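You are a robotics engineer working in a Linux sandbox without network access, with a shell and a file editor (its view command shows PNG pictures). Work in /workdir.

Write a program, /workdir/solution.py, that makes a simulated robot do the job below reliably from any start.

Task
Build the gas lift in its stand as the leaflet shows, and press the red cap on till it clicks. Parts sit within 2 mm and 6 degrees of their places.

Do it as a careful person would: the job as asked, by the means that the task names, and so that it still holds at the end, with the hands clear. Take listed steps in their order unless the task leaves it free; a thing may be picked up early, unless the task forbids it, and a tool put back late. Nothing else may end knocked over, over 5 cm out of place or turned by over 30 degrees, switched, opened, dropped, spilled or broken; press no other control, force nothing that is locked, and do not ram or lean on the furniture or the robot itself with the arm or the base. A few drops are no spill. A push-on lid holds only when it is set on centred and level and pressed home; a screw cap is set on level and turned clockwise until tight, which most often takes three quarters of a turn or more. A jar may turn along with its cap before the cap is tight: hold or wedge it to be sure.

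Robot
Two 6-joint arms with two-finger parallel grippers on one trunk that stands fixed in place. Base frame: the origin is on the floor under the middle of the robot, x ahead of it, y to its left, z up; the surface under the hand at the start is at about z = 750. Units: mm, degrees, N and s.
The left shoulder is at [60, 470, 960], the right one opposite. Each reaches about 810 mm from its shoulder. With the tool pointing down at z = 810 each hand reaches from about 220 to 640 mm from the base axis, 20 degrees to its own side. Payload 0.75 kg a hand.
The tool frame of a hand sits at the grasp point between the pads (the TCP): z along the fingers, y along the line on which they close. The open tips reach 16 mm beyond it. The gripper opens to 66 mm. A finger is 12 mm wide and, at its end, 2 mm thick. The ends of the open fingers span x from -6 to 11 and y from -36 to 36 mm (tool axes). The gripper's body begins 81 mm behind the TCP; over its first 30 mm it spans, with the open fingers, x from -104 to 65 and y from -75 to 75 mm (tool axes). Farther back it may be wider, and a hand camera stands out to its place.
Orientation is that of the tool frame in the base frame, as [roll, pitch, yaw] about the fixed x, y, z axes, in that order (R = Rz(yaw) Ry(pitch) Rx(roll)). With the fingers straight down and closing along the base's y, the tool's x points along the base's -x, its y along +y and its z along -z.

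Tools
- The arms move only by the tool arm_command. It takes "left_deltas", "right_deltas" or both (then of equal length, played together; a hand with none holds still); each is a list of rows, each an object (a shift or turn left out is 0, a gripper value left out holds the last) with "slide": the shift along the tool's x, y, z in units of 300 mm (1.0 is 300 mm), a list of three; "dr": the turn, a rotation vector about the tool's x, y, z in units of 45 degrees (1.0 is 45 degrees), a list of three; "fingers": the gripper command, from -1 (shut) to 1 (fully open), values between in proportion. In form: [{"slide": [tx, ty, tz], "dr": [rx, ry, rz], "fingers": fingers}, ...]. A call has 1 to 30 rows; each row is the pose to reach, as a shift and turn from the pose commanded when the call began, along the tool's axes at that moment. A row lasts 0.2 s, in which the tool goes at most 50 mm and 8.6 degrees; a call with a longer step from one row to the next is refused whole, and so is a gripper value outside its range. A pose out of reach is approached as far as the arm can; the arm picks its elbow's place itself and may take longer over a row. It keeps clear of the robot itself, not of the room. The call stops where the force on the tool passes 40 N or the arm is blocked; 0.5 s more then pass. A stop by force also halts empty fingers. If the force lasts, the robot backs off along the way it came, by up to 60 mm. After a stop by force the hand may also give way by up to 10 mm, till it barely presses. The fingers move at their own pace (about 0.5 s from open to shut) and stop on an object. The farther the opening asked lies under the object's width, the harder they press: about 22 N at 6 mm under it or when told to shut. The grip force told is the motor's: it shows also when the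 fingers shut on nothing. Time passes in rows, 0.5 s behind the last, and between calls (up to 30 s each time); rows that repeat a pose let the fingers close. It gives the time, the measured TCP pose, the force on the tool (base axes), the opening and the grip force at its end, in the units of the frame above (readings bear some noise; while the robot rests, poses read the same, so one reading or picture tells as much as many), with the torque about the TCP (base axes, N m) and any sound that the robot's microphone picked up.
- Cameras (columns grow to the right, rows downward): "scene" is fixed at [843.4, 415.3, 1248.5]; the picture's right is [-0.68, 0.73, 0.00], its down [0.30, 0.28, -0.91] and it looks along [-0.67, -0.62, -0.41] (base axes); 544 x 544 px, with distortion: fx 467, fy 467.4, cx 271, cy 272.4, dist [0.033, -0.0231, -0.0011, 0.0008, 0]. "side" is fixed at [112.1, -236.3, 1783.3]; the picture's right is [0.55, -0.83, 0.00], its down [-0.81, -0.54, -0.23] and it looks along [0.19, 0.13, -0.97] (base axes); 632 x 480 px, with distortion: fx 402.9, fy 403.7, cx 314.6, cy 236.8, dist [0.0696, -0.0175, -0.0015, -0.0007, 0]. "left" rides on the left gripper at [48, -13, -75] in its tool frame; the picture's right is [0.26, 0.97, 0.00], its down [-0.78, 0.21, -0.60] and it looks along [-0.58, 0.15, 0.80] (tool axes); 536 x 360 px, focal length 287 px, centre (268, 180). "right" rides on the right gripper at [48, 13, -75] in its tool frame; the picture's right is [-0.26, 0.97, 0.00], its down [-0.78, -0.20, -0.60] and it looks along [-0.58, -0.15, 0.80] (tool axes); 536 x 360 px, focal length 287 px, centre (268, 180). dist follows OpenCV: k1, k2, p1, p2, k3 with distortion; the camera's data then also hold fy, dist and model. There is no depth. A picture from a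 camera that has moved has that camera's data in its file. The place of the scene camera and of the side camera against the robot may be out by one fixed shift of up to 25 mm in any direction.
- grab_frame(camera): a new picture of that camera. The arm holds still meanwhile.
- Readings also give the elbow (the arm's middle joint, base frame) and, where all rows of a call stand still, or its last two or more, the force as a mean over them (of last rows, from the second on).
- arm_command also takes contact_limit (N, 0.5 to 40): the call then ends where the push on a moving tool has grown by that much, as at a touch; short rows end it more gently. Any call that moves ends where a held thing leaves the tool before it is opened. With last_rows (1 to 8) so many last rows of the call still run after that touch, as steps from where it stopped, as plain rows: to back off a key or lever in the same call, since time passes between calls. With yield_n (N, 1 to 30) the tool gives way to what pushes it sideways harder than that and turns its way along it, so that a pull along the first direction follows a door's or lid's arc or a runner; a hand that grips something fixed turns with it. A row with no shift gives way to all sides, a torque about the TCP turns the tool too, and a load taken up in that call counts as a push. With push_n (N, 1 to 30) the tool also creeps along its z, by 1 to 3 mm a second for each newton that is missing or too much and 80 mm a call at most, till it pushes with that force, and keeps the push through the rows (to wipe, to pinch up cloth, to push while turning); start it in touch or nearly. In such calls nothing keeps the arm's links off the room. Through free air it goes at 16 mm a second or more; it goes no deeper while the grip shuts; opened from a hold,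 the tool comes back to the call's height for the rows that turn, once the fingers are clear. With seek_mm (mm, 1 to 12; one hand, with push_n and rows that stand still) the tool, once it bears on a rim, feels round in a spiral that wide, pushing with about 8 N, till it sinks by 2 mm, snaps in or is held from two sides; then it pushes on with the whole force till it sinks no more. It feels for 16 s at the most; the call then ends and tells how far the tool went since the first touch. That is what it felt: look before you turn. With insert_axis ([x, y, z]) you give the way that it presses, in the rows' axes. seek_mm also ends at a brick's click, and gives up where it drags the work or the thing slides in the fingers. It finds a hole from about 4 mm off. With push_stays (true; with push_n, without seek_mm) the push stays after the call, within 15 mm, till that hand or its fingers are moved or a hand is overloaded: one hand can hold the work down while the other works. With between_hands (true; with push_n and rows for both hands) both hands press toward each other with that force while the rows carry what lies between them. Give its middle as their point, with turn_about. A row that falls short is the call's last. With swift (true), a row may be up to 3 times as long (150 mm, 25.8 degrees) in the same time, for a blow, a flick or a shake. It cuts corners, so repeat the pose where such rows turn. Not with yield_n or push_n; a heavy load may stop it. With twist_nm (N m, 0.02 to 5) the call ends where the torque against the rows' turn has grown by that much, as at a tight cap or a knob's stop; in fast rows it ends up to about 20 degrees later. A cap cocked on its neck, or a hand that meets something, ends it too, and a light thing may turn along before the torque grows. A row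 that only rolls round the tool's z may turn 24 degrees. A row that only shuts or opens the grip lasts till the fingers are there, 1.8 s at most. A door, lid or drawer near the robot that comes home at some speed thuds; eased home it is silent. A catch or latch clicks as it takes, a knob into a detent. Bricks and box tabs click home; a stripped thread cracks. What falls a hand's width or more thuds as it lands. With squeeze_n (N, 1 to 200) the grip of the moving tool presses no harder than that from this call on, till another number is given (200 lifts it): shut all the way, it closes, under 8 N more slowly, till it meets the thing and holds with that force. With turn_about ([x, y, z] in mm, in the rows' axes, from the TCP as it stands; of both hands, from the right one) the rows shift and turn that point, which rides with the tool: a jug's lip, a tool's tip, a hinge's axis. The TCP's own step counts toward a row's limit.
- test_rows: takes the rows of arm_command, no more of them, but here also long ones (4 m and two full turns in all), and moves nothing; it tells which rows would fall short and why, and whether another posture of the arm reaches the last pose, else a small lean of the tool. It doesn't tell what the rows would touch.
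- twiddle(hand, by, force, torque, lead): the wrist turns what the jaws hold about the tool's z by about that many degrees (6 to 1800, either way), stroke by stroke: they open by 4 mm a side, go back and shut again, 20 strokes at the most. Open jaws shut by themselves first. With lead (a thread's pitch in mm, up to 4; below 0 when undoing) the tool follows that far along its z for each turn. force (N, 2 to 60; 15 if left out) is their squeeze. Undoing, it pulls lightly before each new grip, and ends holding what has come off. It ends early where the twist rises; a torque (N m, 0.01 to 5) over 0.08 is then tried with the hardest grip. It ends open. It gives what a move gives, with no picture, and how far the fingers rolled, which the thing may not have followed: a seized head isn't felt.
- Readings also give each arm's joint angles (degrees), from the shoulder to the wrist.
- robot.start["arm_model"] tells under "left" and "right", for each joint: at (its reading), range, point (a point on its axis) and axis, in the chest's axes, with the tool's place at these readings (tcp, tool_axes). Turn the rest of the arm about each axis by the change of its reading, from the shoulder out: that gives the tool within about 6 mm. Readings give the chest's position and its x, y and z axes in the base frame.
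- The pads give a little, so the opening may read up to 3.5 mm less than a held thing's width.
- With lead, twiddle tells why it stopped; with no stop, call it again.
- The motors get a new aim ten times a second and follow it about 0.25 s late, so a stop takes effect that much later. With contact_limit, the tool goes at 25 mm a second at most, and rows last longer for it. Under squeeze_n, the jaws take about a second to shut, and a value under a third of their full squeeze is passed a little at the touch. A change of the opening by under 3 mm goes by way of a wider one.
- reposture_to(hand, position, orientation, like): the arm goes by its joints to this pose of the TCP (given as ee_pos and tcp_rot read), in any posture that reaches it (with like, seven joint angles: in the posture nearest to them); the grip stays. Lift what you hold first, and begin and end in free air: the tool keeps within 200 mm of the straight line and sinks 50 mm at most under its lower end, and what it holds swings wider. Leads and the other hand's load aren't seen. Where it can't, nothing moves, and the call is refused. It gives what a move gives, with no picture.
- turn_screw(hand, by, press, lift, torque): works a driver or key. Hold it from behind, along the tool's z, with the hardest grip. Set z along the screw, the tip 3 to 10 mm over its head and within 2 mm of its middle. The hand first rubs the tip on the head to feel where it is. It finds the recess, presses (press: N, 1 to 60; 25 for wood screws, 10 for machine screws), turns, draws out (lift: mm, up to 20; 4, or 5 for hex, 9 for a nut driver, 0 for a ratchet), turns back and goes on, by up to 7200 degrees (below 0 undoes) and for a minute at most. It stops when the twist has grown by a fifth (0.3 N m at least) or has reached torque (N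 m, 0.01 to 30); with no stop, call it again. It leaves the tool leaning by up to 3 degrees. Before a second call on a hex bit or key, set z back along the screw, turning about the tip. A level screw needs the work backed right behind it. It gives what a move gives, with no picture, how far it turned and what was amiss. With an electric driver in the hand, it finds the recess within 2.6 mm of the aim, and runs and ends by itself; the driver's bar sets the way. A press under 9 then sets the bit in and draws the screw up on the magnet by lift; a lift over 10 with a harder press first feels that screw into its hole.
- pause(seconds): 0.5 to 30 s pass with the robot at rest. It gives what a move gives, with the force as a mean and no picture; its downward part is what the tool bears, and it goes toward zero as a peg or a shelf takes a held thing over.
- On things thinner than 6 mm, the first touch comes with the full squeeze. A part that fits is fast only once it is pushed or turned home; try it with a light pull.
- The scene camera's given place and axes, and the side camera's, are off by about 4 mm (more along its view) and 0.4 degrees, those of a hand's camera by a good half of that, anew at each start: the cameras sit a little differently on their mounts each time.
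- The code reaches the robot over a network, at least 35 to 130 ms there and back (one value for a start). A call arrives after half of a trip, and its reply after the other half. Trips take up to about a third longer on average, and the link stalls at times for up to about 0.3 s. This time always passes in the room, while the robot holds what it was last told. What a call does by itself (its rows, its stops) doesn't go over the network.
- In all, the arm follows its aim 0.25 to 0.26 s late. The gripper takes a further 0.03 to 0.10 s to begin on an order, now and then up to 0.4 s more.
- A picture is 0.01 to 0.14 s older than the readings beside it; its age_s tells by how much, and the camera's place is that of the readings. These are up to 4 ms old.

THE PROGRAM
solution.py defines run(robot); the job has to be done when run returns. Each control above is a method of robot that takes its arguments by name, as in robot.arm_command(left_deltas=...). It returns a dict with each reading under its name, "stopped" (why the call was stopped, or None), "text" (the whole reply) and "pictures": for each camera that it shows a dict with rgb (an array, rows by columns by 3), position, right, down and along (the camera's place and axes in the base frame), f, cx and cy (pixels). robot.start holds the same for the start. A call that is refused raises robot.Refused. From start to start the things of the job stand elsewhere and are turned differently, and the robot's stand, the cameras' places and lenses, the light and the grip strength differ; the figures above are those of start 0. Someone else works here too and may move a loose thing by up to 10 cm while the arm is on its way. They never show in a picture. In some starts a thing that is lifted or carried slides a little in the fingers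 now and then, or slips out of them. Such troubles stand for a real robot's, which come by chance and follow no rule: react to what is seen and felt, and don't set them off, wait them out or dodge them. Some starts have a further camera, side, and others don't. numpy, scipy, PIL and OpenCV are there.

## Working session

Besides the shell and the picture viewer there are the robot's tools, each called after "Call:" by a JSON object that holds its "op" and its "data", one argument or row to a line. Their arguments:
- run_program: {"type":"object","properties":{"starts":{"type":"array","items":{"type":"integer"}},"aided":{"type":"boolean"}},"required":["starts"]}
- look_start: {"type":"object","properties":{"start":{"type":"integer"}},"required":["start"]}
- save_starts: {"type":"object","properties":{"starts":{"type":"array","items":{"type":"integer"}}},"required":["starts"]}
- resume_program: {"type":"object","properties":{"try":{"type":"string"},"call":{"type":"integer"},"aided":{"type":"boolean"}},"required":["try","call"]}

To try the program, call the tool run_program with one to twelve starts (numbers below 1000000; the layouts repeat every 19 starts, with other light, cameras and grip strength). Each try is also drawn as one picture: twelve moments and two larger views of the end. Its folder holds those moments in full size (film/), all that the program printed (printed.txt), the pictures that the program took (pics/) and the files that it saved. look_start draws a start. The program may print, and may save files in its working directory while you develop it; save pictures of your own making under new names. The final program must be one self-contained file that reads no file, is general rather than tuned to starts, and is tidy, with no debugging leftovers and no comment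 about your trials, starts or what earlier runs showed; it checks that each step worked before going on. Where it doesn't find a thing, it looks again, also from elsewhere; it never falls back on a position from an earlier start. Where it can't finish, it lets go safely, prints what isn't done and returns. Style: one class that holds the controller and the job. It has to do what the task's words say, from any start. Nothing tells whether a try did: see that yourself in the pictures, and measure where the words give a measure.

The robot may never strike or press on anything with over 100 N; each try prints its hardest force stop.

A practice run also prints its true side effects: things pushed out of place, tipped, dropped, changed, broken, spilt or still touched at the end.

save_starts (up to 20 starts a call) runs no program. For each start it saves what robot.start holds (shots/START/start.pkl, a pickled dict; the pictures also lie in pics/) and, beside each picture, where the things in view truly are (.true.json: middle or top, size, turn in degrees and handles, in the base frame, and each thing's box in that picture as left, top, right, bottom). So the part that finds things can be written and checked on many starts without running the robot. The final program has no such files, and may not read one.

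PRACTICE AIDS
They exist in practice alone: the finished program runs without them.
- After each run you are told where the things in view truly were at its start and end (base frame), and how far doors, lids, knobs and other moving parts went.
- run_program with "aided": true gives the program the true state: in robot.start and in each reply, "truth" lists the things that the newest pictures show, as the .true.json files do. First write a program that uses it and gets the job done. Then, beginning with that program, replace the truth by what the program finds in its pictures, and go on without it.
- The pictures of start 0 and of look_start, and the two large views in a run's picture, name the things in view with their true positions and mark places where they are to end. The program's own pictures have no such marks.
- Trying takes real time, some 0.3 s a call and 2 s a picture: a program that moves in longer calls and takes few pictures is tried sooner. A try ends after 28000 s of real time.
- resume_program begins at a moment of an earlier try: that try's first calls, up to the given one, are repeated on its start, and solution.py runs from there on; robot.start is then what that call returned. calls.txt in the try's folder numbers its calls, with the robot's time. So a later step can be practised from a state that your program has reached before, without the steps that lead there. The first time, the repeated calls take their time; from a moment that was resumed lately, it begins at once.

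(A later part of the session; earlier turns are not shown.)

```bash
cd /workdir && cat src/a_head.py src/b_motion.py
```

```text
"""Build the gas lift in its stand and press the red cap on.

The arms' readings are off by degrees, so each arm is calibrated on the spot: its hand camera
follows the edges of the stand and of the parts board, and a Kalman filter learns the arm's
errors from them. Parts are found by matching their outlines to the pictures, on the table and
again in the fingers. A planner picks hand and grasp, and sets a part down on the way where it
has to be turned upright or passed to the other hand. Units: mm, degrees, N.
"""
import contextlib
import itertools
from types import SimpleNamespace

import cv2
import numpy as np
from scipy.spatial.transform import Rotation

inv, norm = np.linalg.inv, np.linalg.norm

# The robot.
HANDS = ("left", "right")
SIDE = {"left": 1.0, "right": -1.0}
UPPER_ARM, ELBOW_BEND, FOREARM, HAND_LENGTH = 305.85, 11.227, 300.0, 199.7
JOINT_MIN = np.array([-110.0, -60.0, 31.0, -120.0, 18.0, -165.0])
JOINT_MAX = np.array([110.0, 64.0, 160.0, 120.0, 118.0, 165.0])
JOINT_RESERVE = np.array([9.0, 4.0, 8.0, 20.0, 6.0, 10.0])  # beyond the planned range, for corrections
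COMFORT = np.array([10.0, 10.0, 25.0, 40.0, 20.0, 20.0])  # nearer to a limit, a posture is strained
PARKED = np.array([0.0, -15.0, 90.0, 0.0, 95.0, 0.0])
FRICTION = np.array([0.2, 0.6, 0.45, 0.15, 0.15, 0.35])  # degrees a joint trails its command
SAG = np.array([0.0, 0.135, 0.15, 0.4, 0.4, 0.0])  # degrees a joint gives per N m
OPEN = 66.0
FINGER_ROOM, TIGHT_ROOM = 13.0, 7.0  # how much wider than a part the fingers open for it
FINGERTIP = np.array([3.2, 0.0, 16.2])  # midway between the tips, in the tool frame
# Sections of a finger from its tip back: z, x from, x to, inner and outer y beyond the opening.
FINGER = np.array([[16.26, -1.65, 8.09, 0.0, 2.06], [-44.0, -23.43, 20.16, 6.05, 28.57],
                   [-58.0, -29.0, 32.0, 7.0, 36.0], [-72.0, -30.0, 24.0, 7.0, 40.0]])

# The filter's state: per arm the errors below (with their spread), then the landmarks' places.
ARM_SPREAD = np.concatenate([
    [1.5, 1.5, 1.5, 3.0, 3.0, 3.0], [0.25] * 12, [0.0, 0.06, 0.1, 0.3, 0.3, 0.0],
    [6.0, 6.0, 8.0, 0.8, 0.8, 0.1], [1.0] * 5,
    [1.0, 1.0, 1.0, 0.25, 0.25, 0.25], [2.0, 2.0, 3.0, 0.25, 0.25, 0.25]])
ZERO, SINE, COSINE, FLEX = slice(0, 6), slice(6, 12), slice(12, 18), slice(18, 24)
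FOOT, LENGTHS, LOCAL, MOUNT = slice(24, 30), slice(30, 35), slice(35, 41), slice(41, 47)
STATE = {"left": np.arange(47), "right": np.arange(47, 94),
         "board": np.arange(94, 97), "stand": np.arange(97, 100)}

# The things. Round ones are stacks of (radius, bottom, top); bores are (radius, height, facing).
TABLE, PLATE = 750.0, 762.0
LANDMARKS = {"board": ("wood", (80.0, 135.0)), "stand": ("blue", (65.0, 65.0))}
BOSS_RADIUS, BOSS_BORE, BOSS_HEIGHT = 25.0, 14.35, 30.0
SOCKET = (40.0, 90.0)
PEGS = ((-45.0, 35.0), (-45.0, -30.0), (-45.0, -95.0))
PEG_SEAT = 8.0
TABLE_EDGE = 150.0  # the table reaches at least this far before the middle of the board
SEAT_FRONT = (116.0, 156.0)  # the chair seat begins between these distances behind it
BOARD_POSTS = ([(*SOCKET, 22.0, 20.0), (40.0, 0.0, 14.0, 11.0), (40.0, -90.0, 4.0, 10.0),
                (-45.0, 100.0, 6.0, 11.0)] + [(*peg, 8.0, 8.0) for peg in PEGS]
               + [(*peg, 4.0, 16.0) for peg in PEGS])  # x, y, radius, height
# hold: height of the grasp and how far the tips reach past it; pitch: the hand's steepest, best
# and steepest lean at the stand; drop: from how high over its seat the part is let slide home.
SHAPES = {
    "cylinder": dict(colour=None, mass=0.3, hold=(98, 10), pitch=(-40, 0, 10), drop=0, bevel=1.5,
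                     squeeze=200, steps=[(14, 0, 110), (6, 110, 150), (4, 150, 177)], bores=[]),
    "buffer": dict(colour="orange", mass=0, hold=(10, 6), pitch=(-50, 10, 50), drop=0, bevel=0.3,
                   squeeze=18, steps=[(13, 0, 16)], bores=[(6.35, 16, 1), (6.35, 0, -1)]),
    "washer": dict(colour=None, mass=0, hold=(1, 4.5), pitch=(-50, 10, 50), drop=8, bevel=0.25,
                   squeeze=200, steps=[(13, 0, 2)], bores=[(4.45, 2, 1), (4.45, 0, -1)]),
    "cage": dict(colour=None, mass=0, hold=(2.5, 5.5), pitch=(-50, 10, 50), drop=8, bevel=0.15,
                 squeeze=200, steps=[(13, 0.9, 4.1)], bores=[(4.45, 4.1, 1), (4.45, 0.9, -1)]),
    "tube": dict(colour="dark", mass=0.2, hold=(96, 10), pitch=(-30, -5, 20), drop=0, bevel=0.3,
                 squeeze=200, steps=[(25, 0, 126)], bores=[(4.8, 126, 1), (18, 0, -1)]),
    "cap": dict(colour="red", mass=0, hold=(11, 6), pitch=(-30, 0, 30), drop=5, bevel=0,
                squeeze=16, steps=[(11, 0, 17)], bores=[(4.5, 0, -1)]),
}
ROD_TIP, BALLS, BALL_CIRCLE = 183.0, 8, 9.3
# Where a part is tried when it is held up: mm toward the hand's camera, and sideways.
FEELING = ((0, 0), (0, 0), (-2.5, 0), (2.5, 0), (0, 2), (0, -2), (-5, 0), (5, 0), (-2.5, 2.5), (2.5, -2.5),
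           (-2.5, -2.5), (2.5, 2.5), (-7.5, 0), (7.5, 0))
ATTEMPTS = 14  # for each part
# The leaflet's steps: name, shape and the height of the part's underside over the stand's plate.
LEAFLET = (("gas cylinder", "cylinder", 4.0), ("rubber buffer", "buffer", 114.0),
           ("lower washer", "washer", 154.0), ("ball cage", "cage", 156.0),
           ("upper washer", "washer", 161.0), ("outer tube", "tube", 42.0),
           ("red cap", "cap", 168.0))


def shift(x=0.0, y=0.0, z=0.0):
    """A translation as a 4 x 4 pose; like all pose helpers it also works on arrays."""
    offset = np.stack(np.broadcast_arrays(x, y, z), -1)
    pose = np.broadcast_to(np.eye(4), offset.shape[:-1] + (4, 4)).copy()
    pose[..., :3, 3] = offset
    return pose


def at(point):
    return shift(*np.moveaxis(np.asarray(point, float), -1, 0))


def turn(axis, degrees):
    angle = np.radians(degrees)
    i, j = {"x": (1, 2), "y": (2, 0), "z": (0, 1)}[axis]
    pose = np.broadcast_to(np.eye(4), np.shape(angle) + (4, 4)).copy()
    pose[..., i, i] = pose[..., j, j] = np.cos(angle)
    pose[..., j, i], pose[..., i, j] = np.sin(angle), -np.sin(angle)
    return pose


def nudge(step):
    """The pose of a shift and a rotation vector, given as six numbers."""
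    pose = at(step[..., :3])
    pose[..., :3, :3] = Rotation.from_rotvec(step[..., 3:], degrees=True).as_matrix()
    return pose


def rotation_vector(pose):
    return Rotation.from_matrix(pose[..., :3, :3]).as_rotvec(degrees=True)


def carried(pose, points):
    """Points (rows) of a frame, expressed in that frame's parent."""
    return points @ np.swapaxes(pose[..., :3, :3], -1, -2) + pose[..., None, :3, 3]


def tilt_of(pose):
    return np.degrees(np.arccos(np.clip(pose[..., 2, 2], -1, 1)))


def grid(*ranges):
    """Every combination of the values, as one flat array per range."""
    return [axis.ravel() for axis in np.meshgrid(*ranges, indexing="ij")]


def arm_frames(hand, joints, lengths=np.zeros(5), foot=np.eye(4)):
    """Poses of shoulder, elbow, wrist and tool."""
    q, extra = np.moveaxis(joints, -1, 0), np.moveaxis(lengths, -1, 0)
    shoulder = shift(60, 470 * SIDE[hand], 960) @ foot @ turn("z", q[0])
    elbow = (shoulder @ turn("y", q[1] + ELBOW_BEND) @ shift(z=UPPER_ARM + extra[0])
             @ turn("y", q[2] - ELBOW_BEND - 90))
    wrist = elbow @ shift(FOREARM + extra[1]) @ turn("x", q[3])
    tool = (wrist @ turn("y", q[4] + 90) @ turn("z", q[5])
            @ shift(extra[2], extra[3], HAND_LENGTH + extra[4]))
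    return shoulder, elbow, wrist, tool


def gravity_torques(hand, joints, load=0.0):
    """Rough torque (N m) that the links and a held load (kg) put on each joint."""
    shoulder, elbow, wrist, tool = arm_frames(hand, joints)
    masses = ((elbow, 1.0), (wrist, 0.95), (tool, 0.36 + load))
    torques = np.zeros(np.shape(joints))
    for joint, frame, axis, first in ((1, shoulder, 1, 0), (2, elbow, 1, 1), (3, wrist, 0, 2),
                                      (4, wrist, 1, 2)):
        lever = sum(kg * (body[..., :2, 3] - frame[..., :2, 3]) for body, kg in masses[first:])
        torques[..., joint] = 0.00981 * (lever[..., 0] * frame[..., 1, axis]
                                         - lever[..., 1] * frame[..., 0, axis])
    return torques


def joint_errors(hand, joints, errors, load=0.0):
    angle = np.radians(joints)
    return (errors[..., ZERO] + errors[..., SINE] * np.sin(angle) + errors[..., COSINE]
            * np.cos(angle) + errors[..., FLEX] * gravity_torques(hand, joints, load))


def true_frames(hand, joints, errors, load=0.0):
    """Where the links truly are at these readings, given the arm's errors."""
    true_joints = joints + joint_errors(hand, joints, errors, load)
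    *links, tool = arm_frames(hand, true_joints, errors[..., LENGTHS], nudge(errors[..., FOOT]))
    return (*links, tool @ nudge(errors[..., LOCAL]))


def solve_joints(hand, tool, errors, load=0.0):
    """The readings at which the tool truly has this pose, and whether the arm can take them."""
    extra = errors[LENGTHS]
    upper, fore = UPPER_ARM + extra[0], FOREARM + extra[1]
    wrist = (inv(shift(60, 470 * SIDE[hand], 960) @ nudge(errors[FOOT])) @ tool
             @ inv(at(extra[2:] + (0, 0, HAND_LENGTH)) @ nudge(errors[LOCAL])))
    x, y, z = np.moveaxis(wrist[..., :3, 3], -1, 0)
    span = np.clip(norm(wrist[..., :3, 3], axis=-1), 20, upper + fore - 0.01)
    heading, rise = np.degrees(np.arctan2(y, x)), np.degrees(np.arctan2(z, np.hypot(x, y)))
    lean = 90 - ELBOW_BEND - rise - np.degrees(
        np.arccos((upper ** 2 + span ** 2 - fore ** 2) / (2 * upper * span)))
    dip = np.degrees(np.arccos((fore ** 2 + span ** 2 - upper ** 2) / (2 * fore * span))) - rise
    rest = turn("y", -dip) @ turn("z", -heading) @ wrist @ turn("y", -90)
    true_joints = np.stack([
        heading, lean, dip + 90 - lean,
        np.degrees(np.arctan2(rest[..., 1, 0], -rest[..., 2, 0])),
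        np.degrees(np.arccos(np.clip(rest[..., 0, 0], -1, 1))),
        np.degrees(np.arctan2(rest[..., 0, 1], rest[..., 0, 2]))], -1)
    joints = true_joints - joint_errors(hand, true_joints - errors[ZERO], errors, load)
    return joints, np.all((joints > JOINT_MIN) & (joints < JOINT_MAX), -1)


def within_reserve(joints):
    return np.all((joints > JOINT_MIN - JOINT_RESERVE) & (joints < JOINT_MAX + JOINT_RESERVE))


def joint_line(hand, start, end, millimetres, degrees):
    """Postures on a line up to end, so close that the tool's steps stay within the limits."""
    for count in itertools.count(2):
        path = np.linspace(start, end, count)
        tools = arm_frames(hand, path)[3]
        steps = inv(tools[:-1]) @ tools[1:]
        if (norm(steps[:, :3, 3], axis=1).max() < millimetres and np.abs(path[1] - start).max() < 14
                and norm(rotation_vector(steps), axis=1).max() < degrees):
            return list(path[1:])


def camera_mount(hand, errors):
    """Pose of a hand's camera (x right, y down, z along) in its tool frame."""
    right = np.array([0.2562 * SIDE[hand], 0.9666, 0.0])
    along = np.array([-0.5767, 0.15286 * SIDE[hand], 0.80253])
    mount = shift(48.0, -12.7 * SIDE[hand], -75.0)
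    mount[:3, :3] = np.column_stack([right, np.cross(along, right), along])
    return mount @ nudge(errors[..., MOUNT])


def box(pose, half_sizes, name="room"):
    return SimpleNamespace(inverse=inv(pose), half=np.array(half_sizes, float), name=name)


def drum(pose, radius, bottom, top, name):
    return box(pose @ shift(z=(bottom + top) / 2), (radius, (top - bottom) / 2), name)


def distance_to(solids, points):
    """Distance from each point to the nearest box or drum; negative inside."""
    flat = points.reshape(-1, 3).T
    nearest = np.full(flat.shape[1], np.inf)
    for solid in solids:
        local = solid.inverse[:3, :3] @ flat + solid.inverse[:3, 3:]
        if len(solid.half) == 2:
            local = np.stack([np.sqrt(local[0] ** 2 + local[1] ** 2), local[2]])
        beyond = np.abs(local) - solid.half[:, None]
        outside = np.sqrt((np.maximum(beyond, 0) ** 2).sum(0))
        nearest = np.minimum(nearest, outside + np.minimum(beyond.max(0), 0))
    return nearest.reshape(points.shape[:-1])


def hidden_by(solids, eye, points):
    """Whether the line from the eye to each point runs through a box or drum, not just along its skin."""
    hidden = np.zeros(len(points), bool)
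    for solid in solids:
        start, half = carried(solid.inverse, eye[None]), solid.half - 0.4
        ray = carried(solid.inverse, points) - start + 1e-9
        middle, leeway = -start / ray, half[[0, -2, -1]] / np.abs(ray)
        if len(half) == 2:
            length = norm(ray[:, :2], axis=1, keepdims=True)
            middle[:, :2] = -ray[:, :2] @ start[:, :2].T / length ** 2
            inside = half[0] ** 2 - ((start + middle * ray)[:, :2] ** 2).sum(1, keepdims=True)
            leeway[:, :2] = np.sqrt(np.maximum(inside, 0)) / length
        hidden |= (middle - leeway).max(1, initial=0) < (middle + leeway).min(1, initial=0.99)
    return hidden


def finger_corners(sections, opening, side):
    return np.array([(x, side * (opening / 2 + y), z)
                     for z, *rest in sections for x in rest[:2] for y in rest[2:]])


def hand_balls(hand, opening):
    """Balls (x, y, z, radius) that fill out the fingers, the gripper, its camera and the wrist."""
    balls = [(x, y, -96, 21) for x in (-12, 12) for y in (-58, -29, 0, 29, 58)]
    balls += [(55, -13 * SIDE[hand], -84, 16), (-60, 0, -135, 28), (-90, 0, -122, 28),
              (0, 0, -135, 40), (0, 0, -170, 40)]
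    for z in (15, 8, 0, -10, -22, -36, -52, -68):
        back, front, inner, outer = (np.interp(-z, -FINGER[:, 0], row) for row in FINGER.T[1:])
        radius = (outer - inner) / 2
        balls += [(x, side * (opening / 2 + inner + radius), z, radius) for side in (-1, 1)
                  for x in np.linspace(back + 0.7 * radius, front - 0.7 * radius, 3)]
    return np.array(balls)


def part_balls(part):
    """Balls that fill out a part: along its axis where it is long, round its ends elsewhere."""
    balls = []
    for radius, bottom, top in part.steps:
        balls += [(0, 0, z, radius) for z in np.arange(bottom + radius, top - radius, 12)]
        balls += [((radius - 1) * np.cos(angle), (radius - 1) * np.sin(angle), z, 1)
                  for angle in np.arange(8) * np.pi / 4 for z in {bottom + 1, top - 1}]
    return np.array(balls)


def colour_masks(rgb):
    red, green, blue = cv2.split(cv2.GaussianBlur(rgb, (0, 0), 1.0) + 4)
    high, low = np.maximum.reduce([red, green, blue]), np.minimum.reduce([red, green, blue])
    warmth = (green - blue) / np.maximum(red - blue, 1)
    vivid = (red > 40) & (blue < 0.6 * red) & (green < 0.7 * red)
    burnt_out = (red > 245) & (blue < 0.85 * red)
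    reddish = (red > 25) & (blue < 0.85 * red) & (warmth < 0.42) & (warmth > -0.25)
    surely_red = reddish & (vivid & (warmth < 0.17) | burnt_out & (warmth < 0.26) & (blue > 130))
    return {"blue": (blue > np.minimum(1.2 * red + 8, red + 25)) & (green > red + 5),
            "wood": (red > 1.12 * blue + 12) & (red > 70) & (warmth > 0.45) & (warmth < 1.2) & ~vivid,
< truncated lines 293-419 >
...e"])[2]

    def held(self, hand):
        return next((part for part in self.parts if part.carrier == hand), None)

    def load(self, hand):
        return self.held(hand).mass if self.held(hand) else 0.0

    def tool(self, hand):
        """Where the tool truly is."""
        return true_frames(hand, self.joints[hand], self.errors(hand), self.load(hand))[3]

    def reach(self, hand, tool):
        return solve_joints(hand, tool, self.errors(hand), self.load(hand))

    def drive(self, hand, commands, opening=None, **options):
        """Send joint commands as rows; gives the reason if the robot stopped on the way."""
        path = [self.command[hand]]
        for command in commands:
            path += joint_line(hand, path[-1], command, 48, 8.5)
        grip = {} if opening is None else {"fingers": 2 * min(opening, OPEN) / OPEN - 1}
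        for first in range(1, len(path), 30):
            piece = np.array(path[first:first + 30])
            steps = inv(arm_frames(hand, self.command[hand])[3]) @ arm_frames(hand, piece)[3]
            rows = [{"slide": (step[:3, 3] / 300).tolist(),
                     "dr": (rotation_vector(step) / 45).tolist(), **grip} for step in steps]
            self.read(self.robot.arm_command(**{hand + "_deltas": rows}, **options))
            self.command[hand] = piece[-1]
            if self.reply["stopped"] or "push_n" in options:
                self.command[hand] = self.wanted[hand] = self.joints[hand]
                self.adrift.add(hand)
                break
        part = self.held(hand)
        if part and self.opening(hand) < 2 * part.steps[-1][0] - 5:
            self.lose(part)
            part.misfits += 1
            raise Trouble(f"the {part.name} slipped out of the fingers")
        return self.reply["stopped"]

    def stay(self, hand, opening=None, rows=3, **options):
        return self.drive(hand, [self.command[hand]] * rows, opening, **options)

    def anchor_command(self, hand):
        """In free air, make the robot's commanded pose the one that rows are reckoned from."""
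        tool = arm_frames(hand, self.command[hand])[3]
        angles = Rotation.from_matrix(tool[:3, :3]).as_euler("xyz", degrees=True)
        try:
            self.read(self.robot.reposture_to(hand=hand, position=tool[:3, 3].tolist(),
                                              orientation=angles.tolist(),
                                              like=list(self.reply[hand + "_joint angles"])))
            self.adrift.discard(hand)
        except self.robot.Refused:
            pass

    def follow(self, hand, path, opening=None, push=0.0, **options):
        """Take the joints along a path, allowing for their sag and friction; push (N) is downward."""
        commands = []
        for joints in [*path, path[-1]]:
            self.lean[hand] = np.clip(self.lean[hand] + (joints - self.wanted[hand]) / 0.15, -1, 1)
            self.wanted[hand] = joints
            commands.append(joints + self.trim[hand] + FRICTION * self.lean[hand]
                            - SAG * gravity_torques(hand, joints, self.load(hand) - push / 9.81))
        return self.drive(hand, commands, opening, **options)

    def tool_line(self, hand, start, end, pace):
        """Joint angles that take the tool straight from one pose to another."""
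        step = np.concatenate([(end - start)[:3, 3], rotation_vector(end @ inv(start))])
        shares = np.linspace(0, 1, int(norm(step) / pace) + 2)[1:, None]
        centre = at(start[:3, 3])
        path, _ = self.reach(hand, centre @ nudge(shares * step) @ inv(centre) @ start)
        if not within_reserve(path):
            raise Trouble(f"the {hand} arm can't reach far enough")
        return list(path)

    def aim(self, hand):
        """Where the tool was last meant to be."""
        return true_frames(hand, self.wanted[hand], self.errors(hand), self.load(hand))[3]

    def steer(self, hand, tool, pace=10, opening=None, **options):
        return self.follow(hand, self.tool_line(hand, self.aim(hand), tool, pace), opening, **options)

    def settle(self, hand, tool, tolerance):
        """Come down to a pose again and again till the tool is there; False if something is in the way."""
        above = at(12 * self.way_out(tool)) @ tool
        for gain in (0.9, 0.6, 0.5, 0.4, 0.4, 0):
            down = np.array(self.tool_line(hand, above, tool, 3))
            swing = np.where(down[0] - down[-1] > -0.1, 0.4, -0.4) * (np.abs(down[0] - down[-1]) < 0.4)
            down += np.linspace(1, 0, len(down))[:, None] * swing
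            there = self.tool_line(hand, self.aim(hand), above, 15)
            stopped = self.follow(hand, [*there, down[0], *down])
            off = (self.tool(hand) - tool)[:3, 3]
            if stopped or self.bearing(hand) > 9 and off[2] > 1.5:
                return False
            if norm(off * (1, 1, 0.4)) < tolerance:
                break
            self.trim[hand] = np.clip(self.trim[hand] + gain * (self.wanted[hand] - self.joints[hand]), -2, 2)
        return True

    def sink(self, hand, tool, start, end):
        """Lower the hand over a pose in short steps; gives the height where it is held up, if it is."""
        forces = [self.bearing(hand)]
        for height in np.linspace(start, end, int((start - end) / 4) + 2)[1:]:
            stopped = self.steer(hand, at(height * self.way_out(tool)) @ tool, 4)
            forces.append(self.bearing(hand))
            reached = (self.tool(hand) - tool)[:3, 3] @ self.way_out(tool)
            if stopped or forces[-1] - np.median(forces[-7:-1]) > 3 or reached - height > 7:
                return reached
        return None

    def ease(self, hand):
        """Take the push off a hand that bears on something."""
        lag = (self.tool(hand) - self.aim(hand))[2, 3]
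        self.steer(hand, shift(z=np.clip(lag, 0, self.bearing(hand))) @ self.aim(hand))

    def withdraw(self, hand, distance):
        """Draw the hand up out of its work, as far as the arm allows."""
        aim = self.aim(hand)
        lifts = np.linspace(0, distance, int(distance / 10) + 2)[:, None] * self.way_out(aim)
        path = self.reach(hand, at(lifts) @ aim)[0]
        self.follow(hand, [path[0], *itertools.takewhile(within_reserve, path[1:])])

    def travel(self, hand, goal, opening=None):
        """Go through free air to these joint angles."""
        stops, path = self.route(hand, self.joints[hand], goal, opening), []
        for start, end in zip(stops, stops[1:]):
            leg = joint_line(hand, start, end, *((25, 6) if self.held(hand) else (40, 8)))
            path += [(start + leg[0]) / 2, *leg[:-1], ([start, *leg][-2] + 2 * end) / 3, end]
        self.trim[hand] = np.zeros(6)
        if self.follow(hand, path, opening):
            raise Trouble(f"the {hand} arm was stopped on its way: {self.reply['stopped']}")
        if hand in self.adrift or np.abs(self.joints[hand] - goal).max() > 3:
            self.anchor_command(hand)

    def park(self, hand):
        if np.abs(self.joints[hand] - PARKED).max() > 5:
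            self.travel(hand, PARKED)

    # ---------------------------------------------------------------- the room and ways through it

    def pose_of(self, part):
        return self.frame_of(part.carrier) @ part.local

    def middle_of(self, part):
        return (self.pose_of(part) @ shift(z=part.height / 2))[:3, 3]

    def frame_of(self, carrier):
        if carrier in HANDS:
            return self.tool(carrier)
        return self.landmark(carrier) if carrier in LANDMARKS else np.eye(4)

    def carrier_at(self, pose):
        """The plate that a part at this pose rests on, or else the table."""
        under = [name for name in self.found
                 if np.all(np.abs((inv(self.landmark(name)) @ pose)[:2, 3]) < LANDMARKS[name][1])]
        return under[0] if under else "table"

    def note(self, part, pose, carrier=None):
        part.carrier = carrier or self.carrier_at(pose)
        part.local = inv(self.frame_of(part.carrier)) @ pose

    def lose(self, part):
        """Forget a part's pose, all but where to look for it first."""
        part.last_place, part.carrier = self.middle_of(part), None

    def holders(self, part):
        """Poses on the board of the vacant pegs for a disc, or of the socket for the cylinder."""
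        spots = [(*peg, PEG_SEAT) for peg in PEGS] * (part.height < 10) + [(*SOCKET, 0)] * (part.kind == "cylinder")
        taken = [inv(self.landmark("board")) @ self.pose_of(other)
                 for other in self.parts if other.carrier not in (None, *HANDS)]
        return [at(spot) for spot in spots if all(norm(pose[:3, 3] - spot) > 29 for pose in taken)]

    def solids(self, held=False, without=()):
        """Boxes and drums for everything that is, or may be, in the way."""
        solids = [box(shift(400, 0, TABLE - 50), (900, 900, 50), "table"),
                  box(shift(0, 0, TABLE), (172, 900, 82), "platform"), drum(shift(0, 0, 0), 60, 0, 2000, "room")]
        solids += [drum(shift(60, 470 * side), 90, 0, 990, "room") for side in (-1, 1)]
        if "board" in self.found:
            board = self.landmark("board")
            solids.append(box(board @ shift(z=-6), (*LANDMARKS["board"][1], 6), "board"))
            solids += [drum(board @ shift(x, y), radius, 0, top, "post" if radius < 10 else "stub")
                       for x, y, radius, top in BOARD_POSTS]
        if self.bench is not None:  # behind the parts: the seat, the leaflet on it, the mechanism
            solids += [box(self.bench @ shift(self.seat_front + 300, 220), (300, 260, 70), "verge"),
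                       box(self.bench @ shift(SEAT_FRONT[1] + 300, 220), (300, 260, 70)),
                       box(self.bench @ shift(205, 175, 70) @ turn("y", 30) @ shift(100, 0, 155), (100, 240, 160)),
                       box(self.bench @ shift(570, -300, 0), (300, 300, 500))]
        elif not held:
            solids.append(box(shift(860, 0, TABLE), (300, 900, 360)))
        if "stand" in self.found:
            stand = self.landmark("stand")
            solids += [box(stand @ shift(z=-6), (*LANDMARKS["stand"][1], 6), "stand"),
                       drum(stand, BOSS_RADIUS, 0, BOSS_HEIGHT, "boss")]
        for part in self.parts:
            if part.carrier and (held or part.carrier not in HANDS):
                solids += [drum(self.pose_of(part), *step, part.name) for step in part.steps]
        unseen = len(self.found) < 2 or any(part.height > 100 and not part.carrier for part in self.parts)
        if unseen and not held:
            solids.append(box(shift(0, 0, 0), (2000, 2000, TABLE + 200)))
        return [solid for solid in solids if solid.name not in without]

    def clearance(self, hand, joints, solids, opening=OPEN, part=None):
        """Least distance of forearm, hand and a held part from the solids, for each posture."""
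        _, elbow, wrist, tool = true_frames(hand, joints, self.errors(hand))
        balls = hand_balls(hand, opening)
        shares = np.linspace(0, 1, 6)[:, None]
        centres = [carried(tool, balls[:, :3]),
                   elbow[..., None, :3, 3] * shares + wrist[..., None, :3, 3] * (1 - shares)]
        radii = [balls[:, 3], np.full(6, 40)]
        if part:
            balls = part_balls(part)
            centres.append(carried(tool @ part.local, balls[:, :3]))
            radii.append(balls[:, 3])
        return (distance_to(solids, np.concatenate(centres, -2)) - np.concatenate(radii)).min(-1)

    def route(self, hand, start, goal, opening):
        """Postures from start to goal between which the arm can swing without a touch."""
        solids, burden = self.solids(), (opening or self.opening(hand), self.held(hand))
        ends = np.array([start, goal])
        room = self.clearance(hand, ends, solids, *burden)
        tools = true_frames(hand, ends, self.errors(hand))[3]

        def is_free(one, other):
            path = np.linspace(one, other, int(np.abs(other - one) @ (0.7, 0.7, 0.5, 0.25, 0.25, 0.1)) + 2)
            places = true_frames(hand, path, self.errors(hand))[3][:, None, :3, 3]
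            needed = (room - 1.5 + 0.15 * norm(places - tools[:, :3, 3], axis=-1)).min(1)
            return np.all(self.clearance(hand, path, solids, *burden) > np.minimum(needed, 25))

        if is_free(start, goal):
            return [start, goal]
        for attempt in range(150):
            spread = min(3.0 * attempt, 90)
            offsets = self.random.uniform((-spread, -spread, 20), (spread / 2, spread, 60 + 2.5 * spread), (2, 3))
            vias, valid = self.reach(hand, at(offsets) @ tools)
            vias[~valid] = ends[~valid] - self.random.uniform(0, 30, (1, 1)) * (0, 1, 0, 0, 0, 0)
            stops = [start, *vias, goal]
            if attempt % 3 == 2:
                stops.insert(2, np.where((1, 0, 0, 1, 1, 1), vias.mean(0), PARKED))
            if all(is_free(*leg) for leg in zip(stops, stops[1:])):
                return stops
        raise Trouble(f"there is no free way for the {hand} arm")

    def viewpoints(self, hand, target, distance):
        """Postures in free air from which the hand's camera sees a point from about that far."""
        heading, tilt, roll, far = self.random.uniform(
            (-180, 0, -180, 0.85 * distance), (180, 60, 180, 1.25 * distance), (1500, 4)).T
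        tools = turn("z", heading) @ turn("y", 180 - tilt) @ turn("z", roll)
        mount = camera_mount(hand, self.errors(hand))
        sight = (tools @ mount)[:, :3, :3] @ (0, -0.15, 0.99)
        eyes = target - far[:, None] * sight
        tools[:, :3, 3] = eyes - tools[:, :3, :3] @ mount[:3, 3]
        joints, valid = self.reach(hand, tools)
        valid &= (sight[:, 2] < -0.55) & (joints[:, 4] > 25) & (np.abs(joints[:, 3]) < 70)
        joints, eyes = joints[valid], eyes[valid]
        rays = target + np.linspace(35 / distance, 1, 20)[:, None, None] * (eyes - target)
        good = ((self.clearance(hand, joints, self.solids()) > 30)
                & (distance_to(self.solids(held=True), rays).min(0) > 5))
        return joints[good], eyes[good]

    def look_at(self, hand, target, distance, side=(0, 0, 0)):
        """Picture a point from a posture unlike the hand's last ones, if possible from one side."""
        for farther in (1, 1.4, 2):
            joints, eyes = self.viewpoints(hand, np.array(target, float), farther * distance)
            if len(joints):
                break
        else:
            return None
        earlier = [view.joints for view in self.views if view.hand == hand][-8:] + [self.joints[hand]]
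        apart = norm((joints[:, None] - earlier) * (2, 2, 2, 1, 1, 0.7), axis=-1)
        facing = (eyes - target) @ side / norm(eyes - target, axis=1)
        merit = np.minimum(apart.min(1), 80) - 0.3 * apart[:, -1] + 400 * facing
        self.park(HANDS[hand == "left"])
        self.travel(hand, joints[merit.argmax()], None if self.held(hand) else OPEN)
        return self.look(hand)
```

```bash
cd /workdir && sed -n 285,375p src/a_head.py; sed -n 1,46p src/b_motion.py
```

```text
    high, low = np.maximum.reduce([red, green, blue]), np.minimum.reduce([red, green, blue])
    warmth = (green - blue) / np.maximum(red - blue, 1)
    vivid = (red > 40) & (blue < 0.6 * red) & (green < 0.7 * red)
    burnt_out = (red > 245) & (blue < 0.85 * red)
    reddish = (red > 25) & (blue < 0.85 * red) & (warmth < 0.42) & (warmth > -0.25)
    surely_red = reddish & (vivid & (warmth < 0.17) | burnt_out & (warmth < 0.26) & (blue > 130))
    return {"blue": (blue > np.minimum(1.2 * red + 8, red + 25)) & (green > red + 5),
            "wood": (red > 1.12 * blue + 12) & (red > 70) & (warmth > 0.45) & (warmth < 1.2) & ~vivid,
            "red": reddish & (cv2.blur(surely_red - 0.25 * reddish, (25, 25)) > 0),
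            "orange": (vivid & (warmth < 0.55) | burnt_out) & (warmth > 0.17),
            "dark": (high < 200) & (high - low < 0.25 * high + 12),
            "white": np.minimum(red, green) > 250}


def directed_edges(rgb):
    """For eight directions, thin edges marked 0 to 100 by how far they stand out of the grain."""
    x, y = np.meshgrid(np.arange(-7.0, 8), np.arange(-7.0, 8))
    slopes, ridges = [], []
    for cos, sin in turn("z", np.arange(8) * 22.5)[:, :2, 0]:
        across, along = cos * x + sin * y, cos * y - sin * x
        kernel = across * np.exp(-across ** 2 / 1.8 - along ** 2 / 16)
        slope = norm(cv2.filter2D(rgb, -1, kernel / np.abs(kernel).sum()), axis=2)
        beside = [cv2.warpAffine(slope, np.array([[1, 0, way * cos], [0, 1, way * sin]]), slope.shape[::-1])
                  for way in (-1, 1)]
        slopes.append(slope)
        ridges.append(slope >= np.maximum(*beside))
    slopes = np.array(slopes)
    grain = np.exp(cv2.blur(np.log(slopes.mean(0) + 0.1), (81, 81)))
    grain = np.minimum(grain, 1.3 * np.median(slopes[:, :120:3, ::3].mean(0)) + 0.1)
    clear = np.clip((slopes / grain - 2) / 2.5, 0, 1) * ridges * (slopes > 0.7 * slopes.max(0))
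    return (100 * clear).astype(np.uint8)


def round_outline(part, eye, count):
    """Edge points of a round thing seen from eye (in its frame), with tangents and weights."""
    flat = np.maximum(np.hypot(eye[..., 0], eye[..., 1]), 1e-3)[..., None]
    bearing, height = np.arctan2(eye[..., 1], eye[..., 0])[..., None], eye[..., 2:]
    points, tangents, weights = [], [], []

    def add(radius, angle, z, upright, weight):
        angle, z, weight = np.broadcast_arrays(bearing + angle, z, weight)
        cos, sin = np.cos(angle), np.sin(angle)
        points.append(np.stack([radius * cos, radius * sin, z], -1))
        tangents.append(np.stack([0 * z, 0 * z, 0 * z + 1] if upright else [-sin, cos, 0 * z], -1))
        weights.append(weight.astype(float))

    around = (np.arange(count) + 0.5) * 2 * np.pi / count
    for index, (radius, bottom, top) in enumerate(part.steps):
        front = flat * np.cos(around) > radius
        if index == 0:
            add(radius, around, bottom, False, front | (height < bottom))
            add(radius - part.bevel, around, top, False, front | (height > top))
        else:
            add(radius, around[::2], bottom, False, front[..., ::2] & (height > bottom))
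        marks = int(count * (top - bottom) / (6.3 * part.radius))
        levels = bottom + (np.arange(marks) + 0.5) * (top - bottom) / max(marks, 1)
        for side in (-1, 1):
            add(radius, side * np.arccos(np.minimum(radius / flat, 1)), levels, True,
                (flat > radius) * np.minimum(1.5 * flat / np.hypot(flat, height - levels), 1))
    for radius, z, facing in part.bores:
        add(radius, around[::2], z, False, facing * (height - z) > 0.2 * flat)
    return np.concatenate(points, -2), np.concatenate(tangents, -2), np.concatenate(weights, -1)


def plate_outline(half, with_boss):
    """Points round a plate's top face, their tangents and their side (1 to 4; 0 on the boss)."""
    rows = []
    for quarter in range(4):
        outward, along = turn("z", 90 * quarter)[:3, :2].T
        reach, length = half[quarter % 2], half[1 - quarter % 2]
        rows += [(*(reach * outward + mark * along), *along, quarter + 1)
                 for mark in np.arange(4 - length, length - 3, 4.0)]
    for radius, angle in zip(*grid((BOSS_RADIUS, BOSS_BORE) * with_boss, np.arange(0, 360, 12))):
        outward, along = turn("z", angle)[:3, :2].T
        rows.append((*(radius * outward + (0, 0, BOSS_HEIGHT)), *along, 0))
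    rows = np.array(rows)
    return rows[:, :3], rows[:, 3:6], rows[:, 6]


def finger_outline(opening):
    """Silhouette points of the open fingers in the tool frame, with tangents."""
    points, tangents = [], []
    for side in (-1, 1):
        corner = finger_corners(FINGER[:2], opening, side)
        for start, end, count in ((4, 0, 24), (0, 2, 6), (3, 7, 24)):
            along = corner[end] - corner[start]
            points.append(corner[start] + np.linspace(0.15, 0.85, count)[:, None] * along)
            tangents.append(np.tile(side * along / norm(along), (count, 1)))
    return np.concatenate(points), np.concatenate(tangents)



class Trouble(Exception):
    """A step that didn't work."""


class GasLiftBuilder:
    """The controller and the job."""

    def __init__(self, robot):
        self.robot = robot
        self.random = np.random.default_rng(0)
        self.covariance = np.diag(np.concatenate([ARM_SPREAD, ARM_SPREAD, [30, 30, 8] * 2]) ** 2)
        self.state = np.zeros(len(self.covariance))
        self.found, self.mounted, self.adrift = set(), set(), set(HANDS)
        self.views = []
        # A part's pose is kept relative to its carrier: a hand, a landmark or the table.
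        self.parts = [SimpleNamespace(name=name, kind=kind, seat=seat, carrier=None, local=None, last_place=None,
                                      fitted=False, attempts=0, doubts=0, misfits=0, swaps=0, **SHAPES[kind])
                      for name, kind, seat in LEAFLET]
        for part in self.parts:
            part.radius, part.height = part.steps[0][0], part.steps[0][1] + part.steps[-1][2]
            part.opening = 2 * part.radius + FINGER_ROOM
        self.bench, self.seat_front, self.clicked = None, SEAT_FRONT[0], False
        self.reply, self.joints = None, {}
        self.read(robot.start)
        self.command, self.wanted, self.faded_at = (dict(self.joints) for _ in range(3))
        self.lean, self.trim = ({hand: np.zeros(6) for hand in HANDS} for _ in range(2))

    # ---------------------------------------------------------------- readings and motion

    def read(self, reply):
        self.reply = reply
        self.clicked |= any(sound in str(reply.get("heard")) for sound in ("click", "snap"))
        for hand in HANDS:
            roll, pitch, yaw = reply[hand + "_tcp_rot"]
            tool = at(reply[hand + "_ee_pos"]) @ turn("z", yaw) @ turn("y", pitch) @ turn("x", roll)
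            self.joints[hand] = solve_joints(hand, tool, 0 * ARM_SPREAD)[0]

    def opening(self, hand):
        return self.reply[hand + "_gripper_width"]

    def bearing(self, hand):
        """The upward force on a hand."""
        return self.reply.get(hand + "_mean force", self.reply[hand + "_force"])[2]

    def held(self, hand):
```

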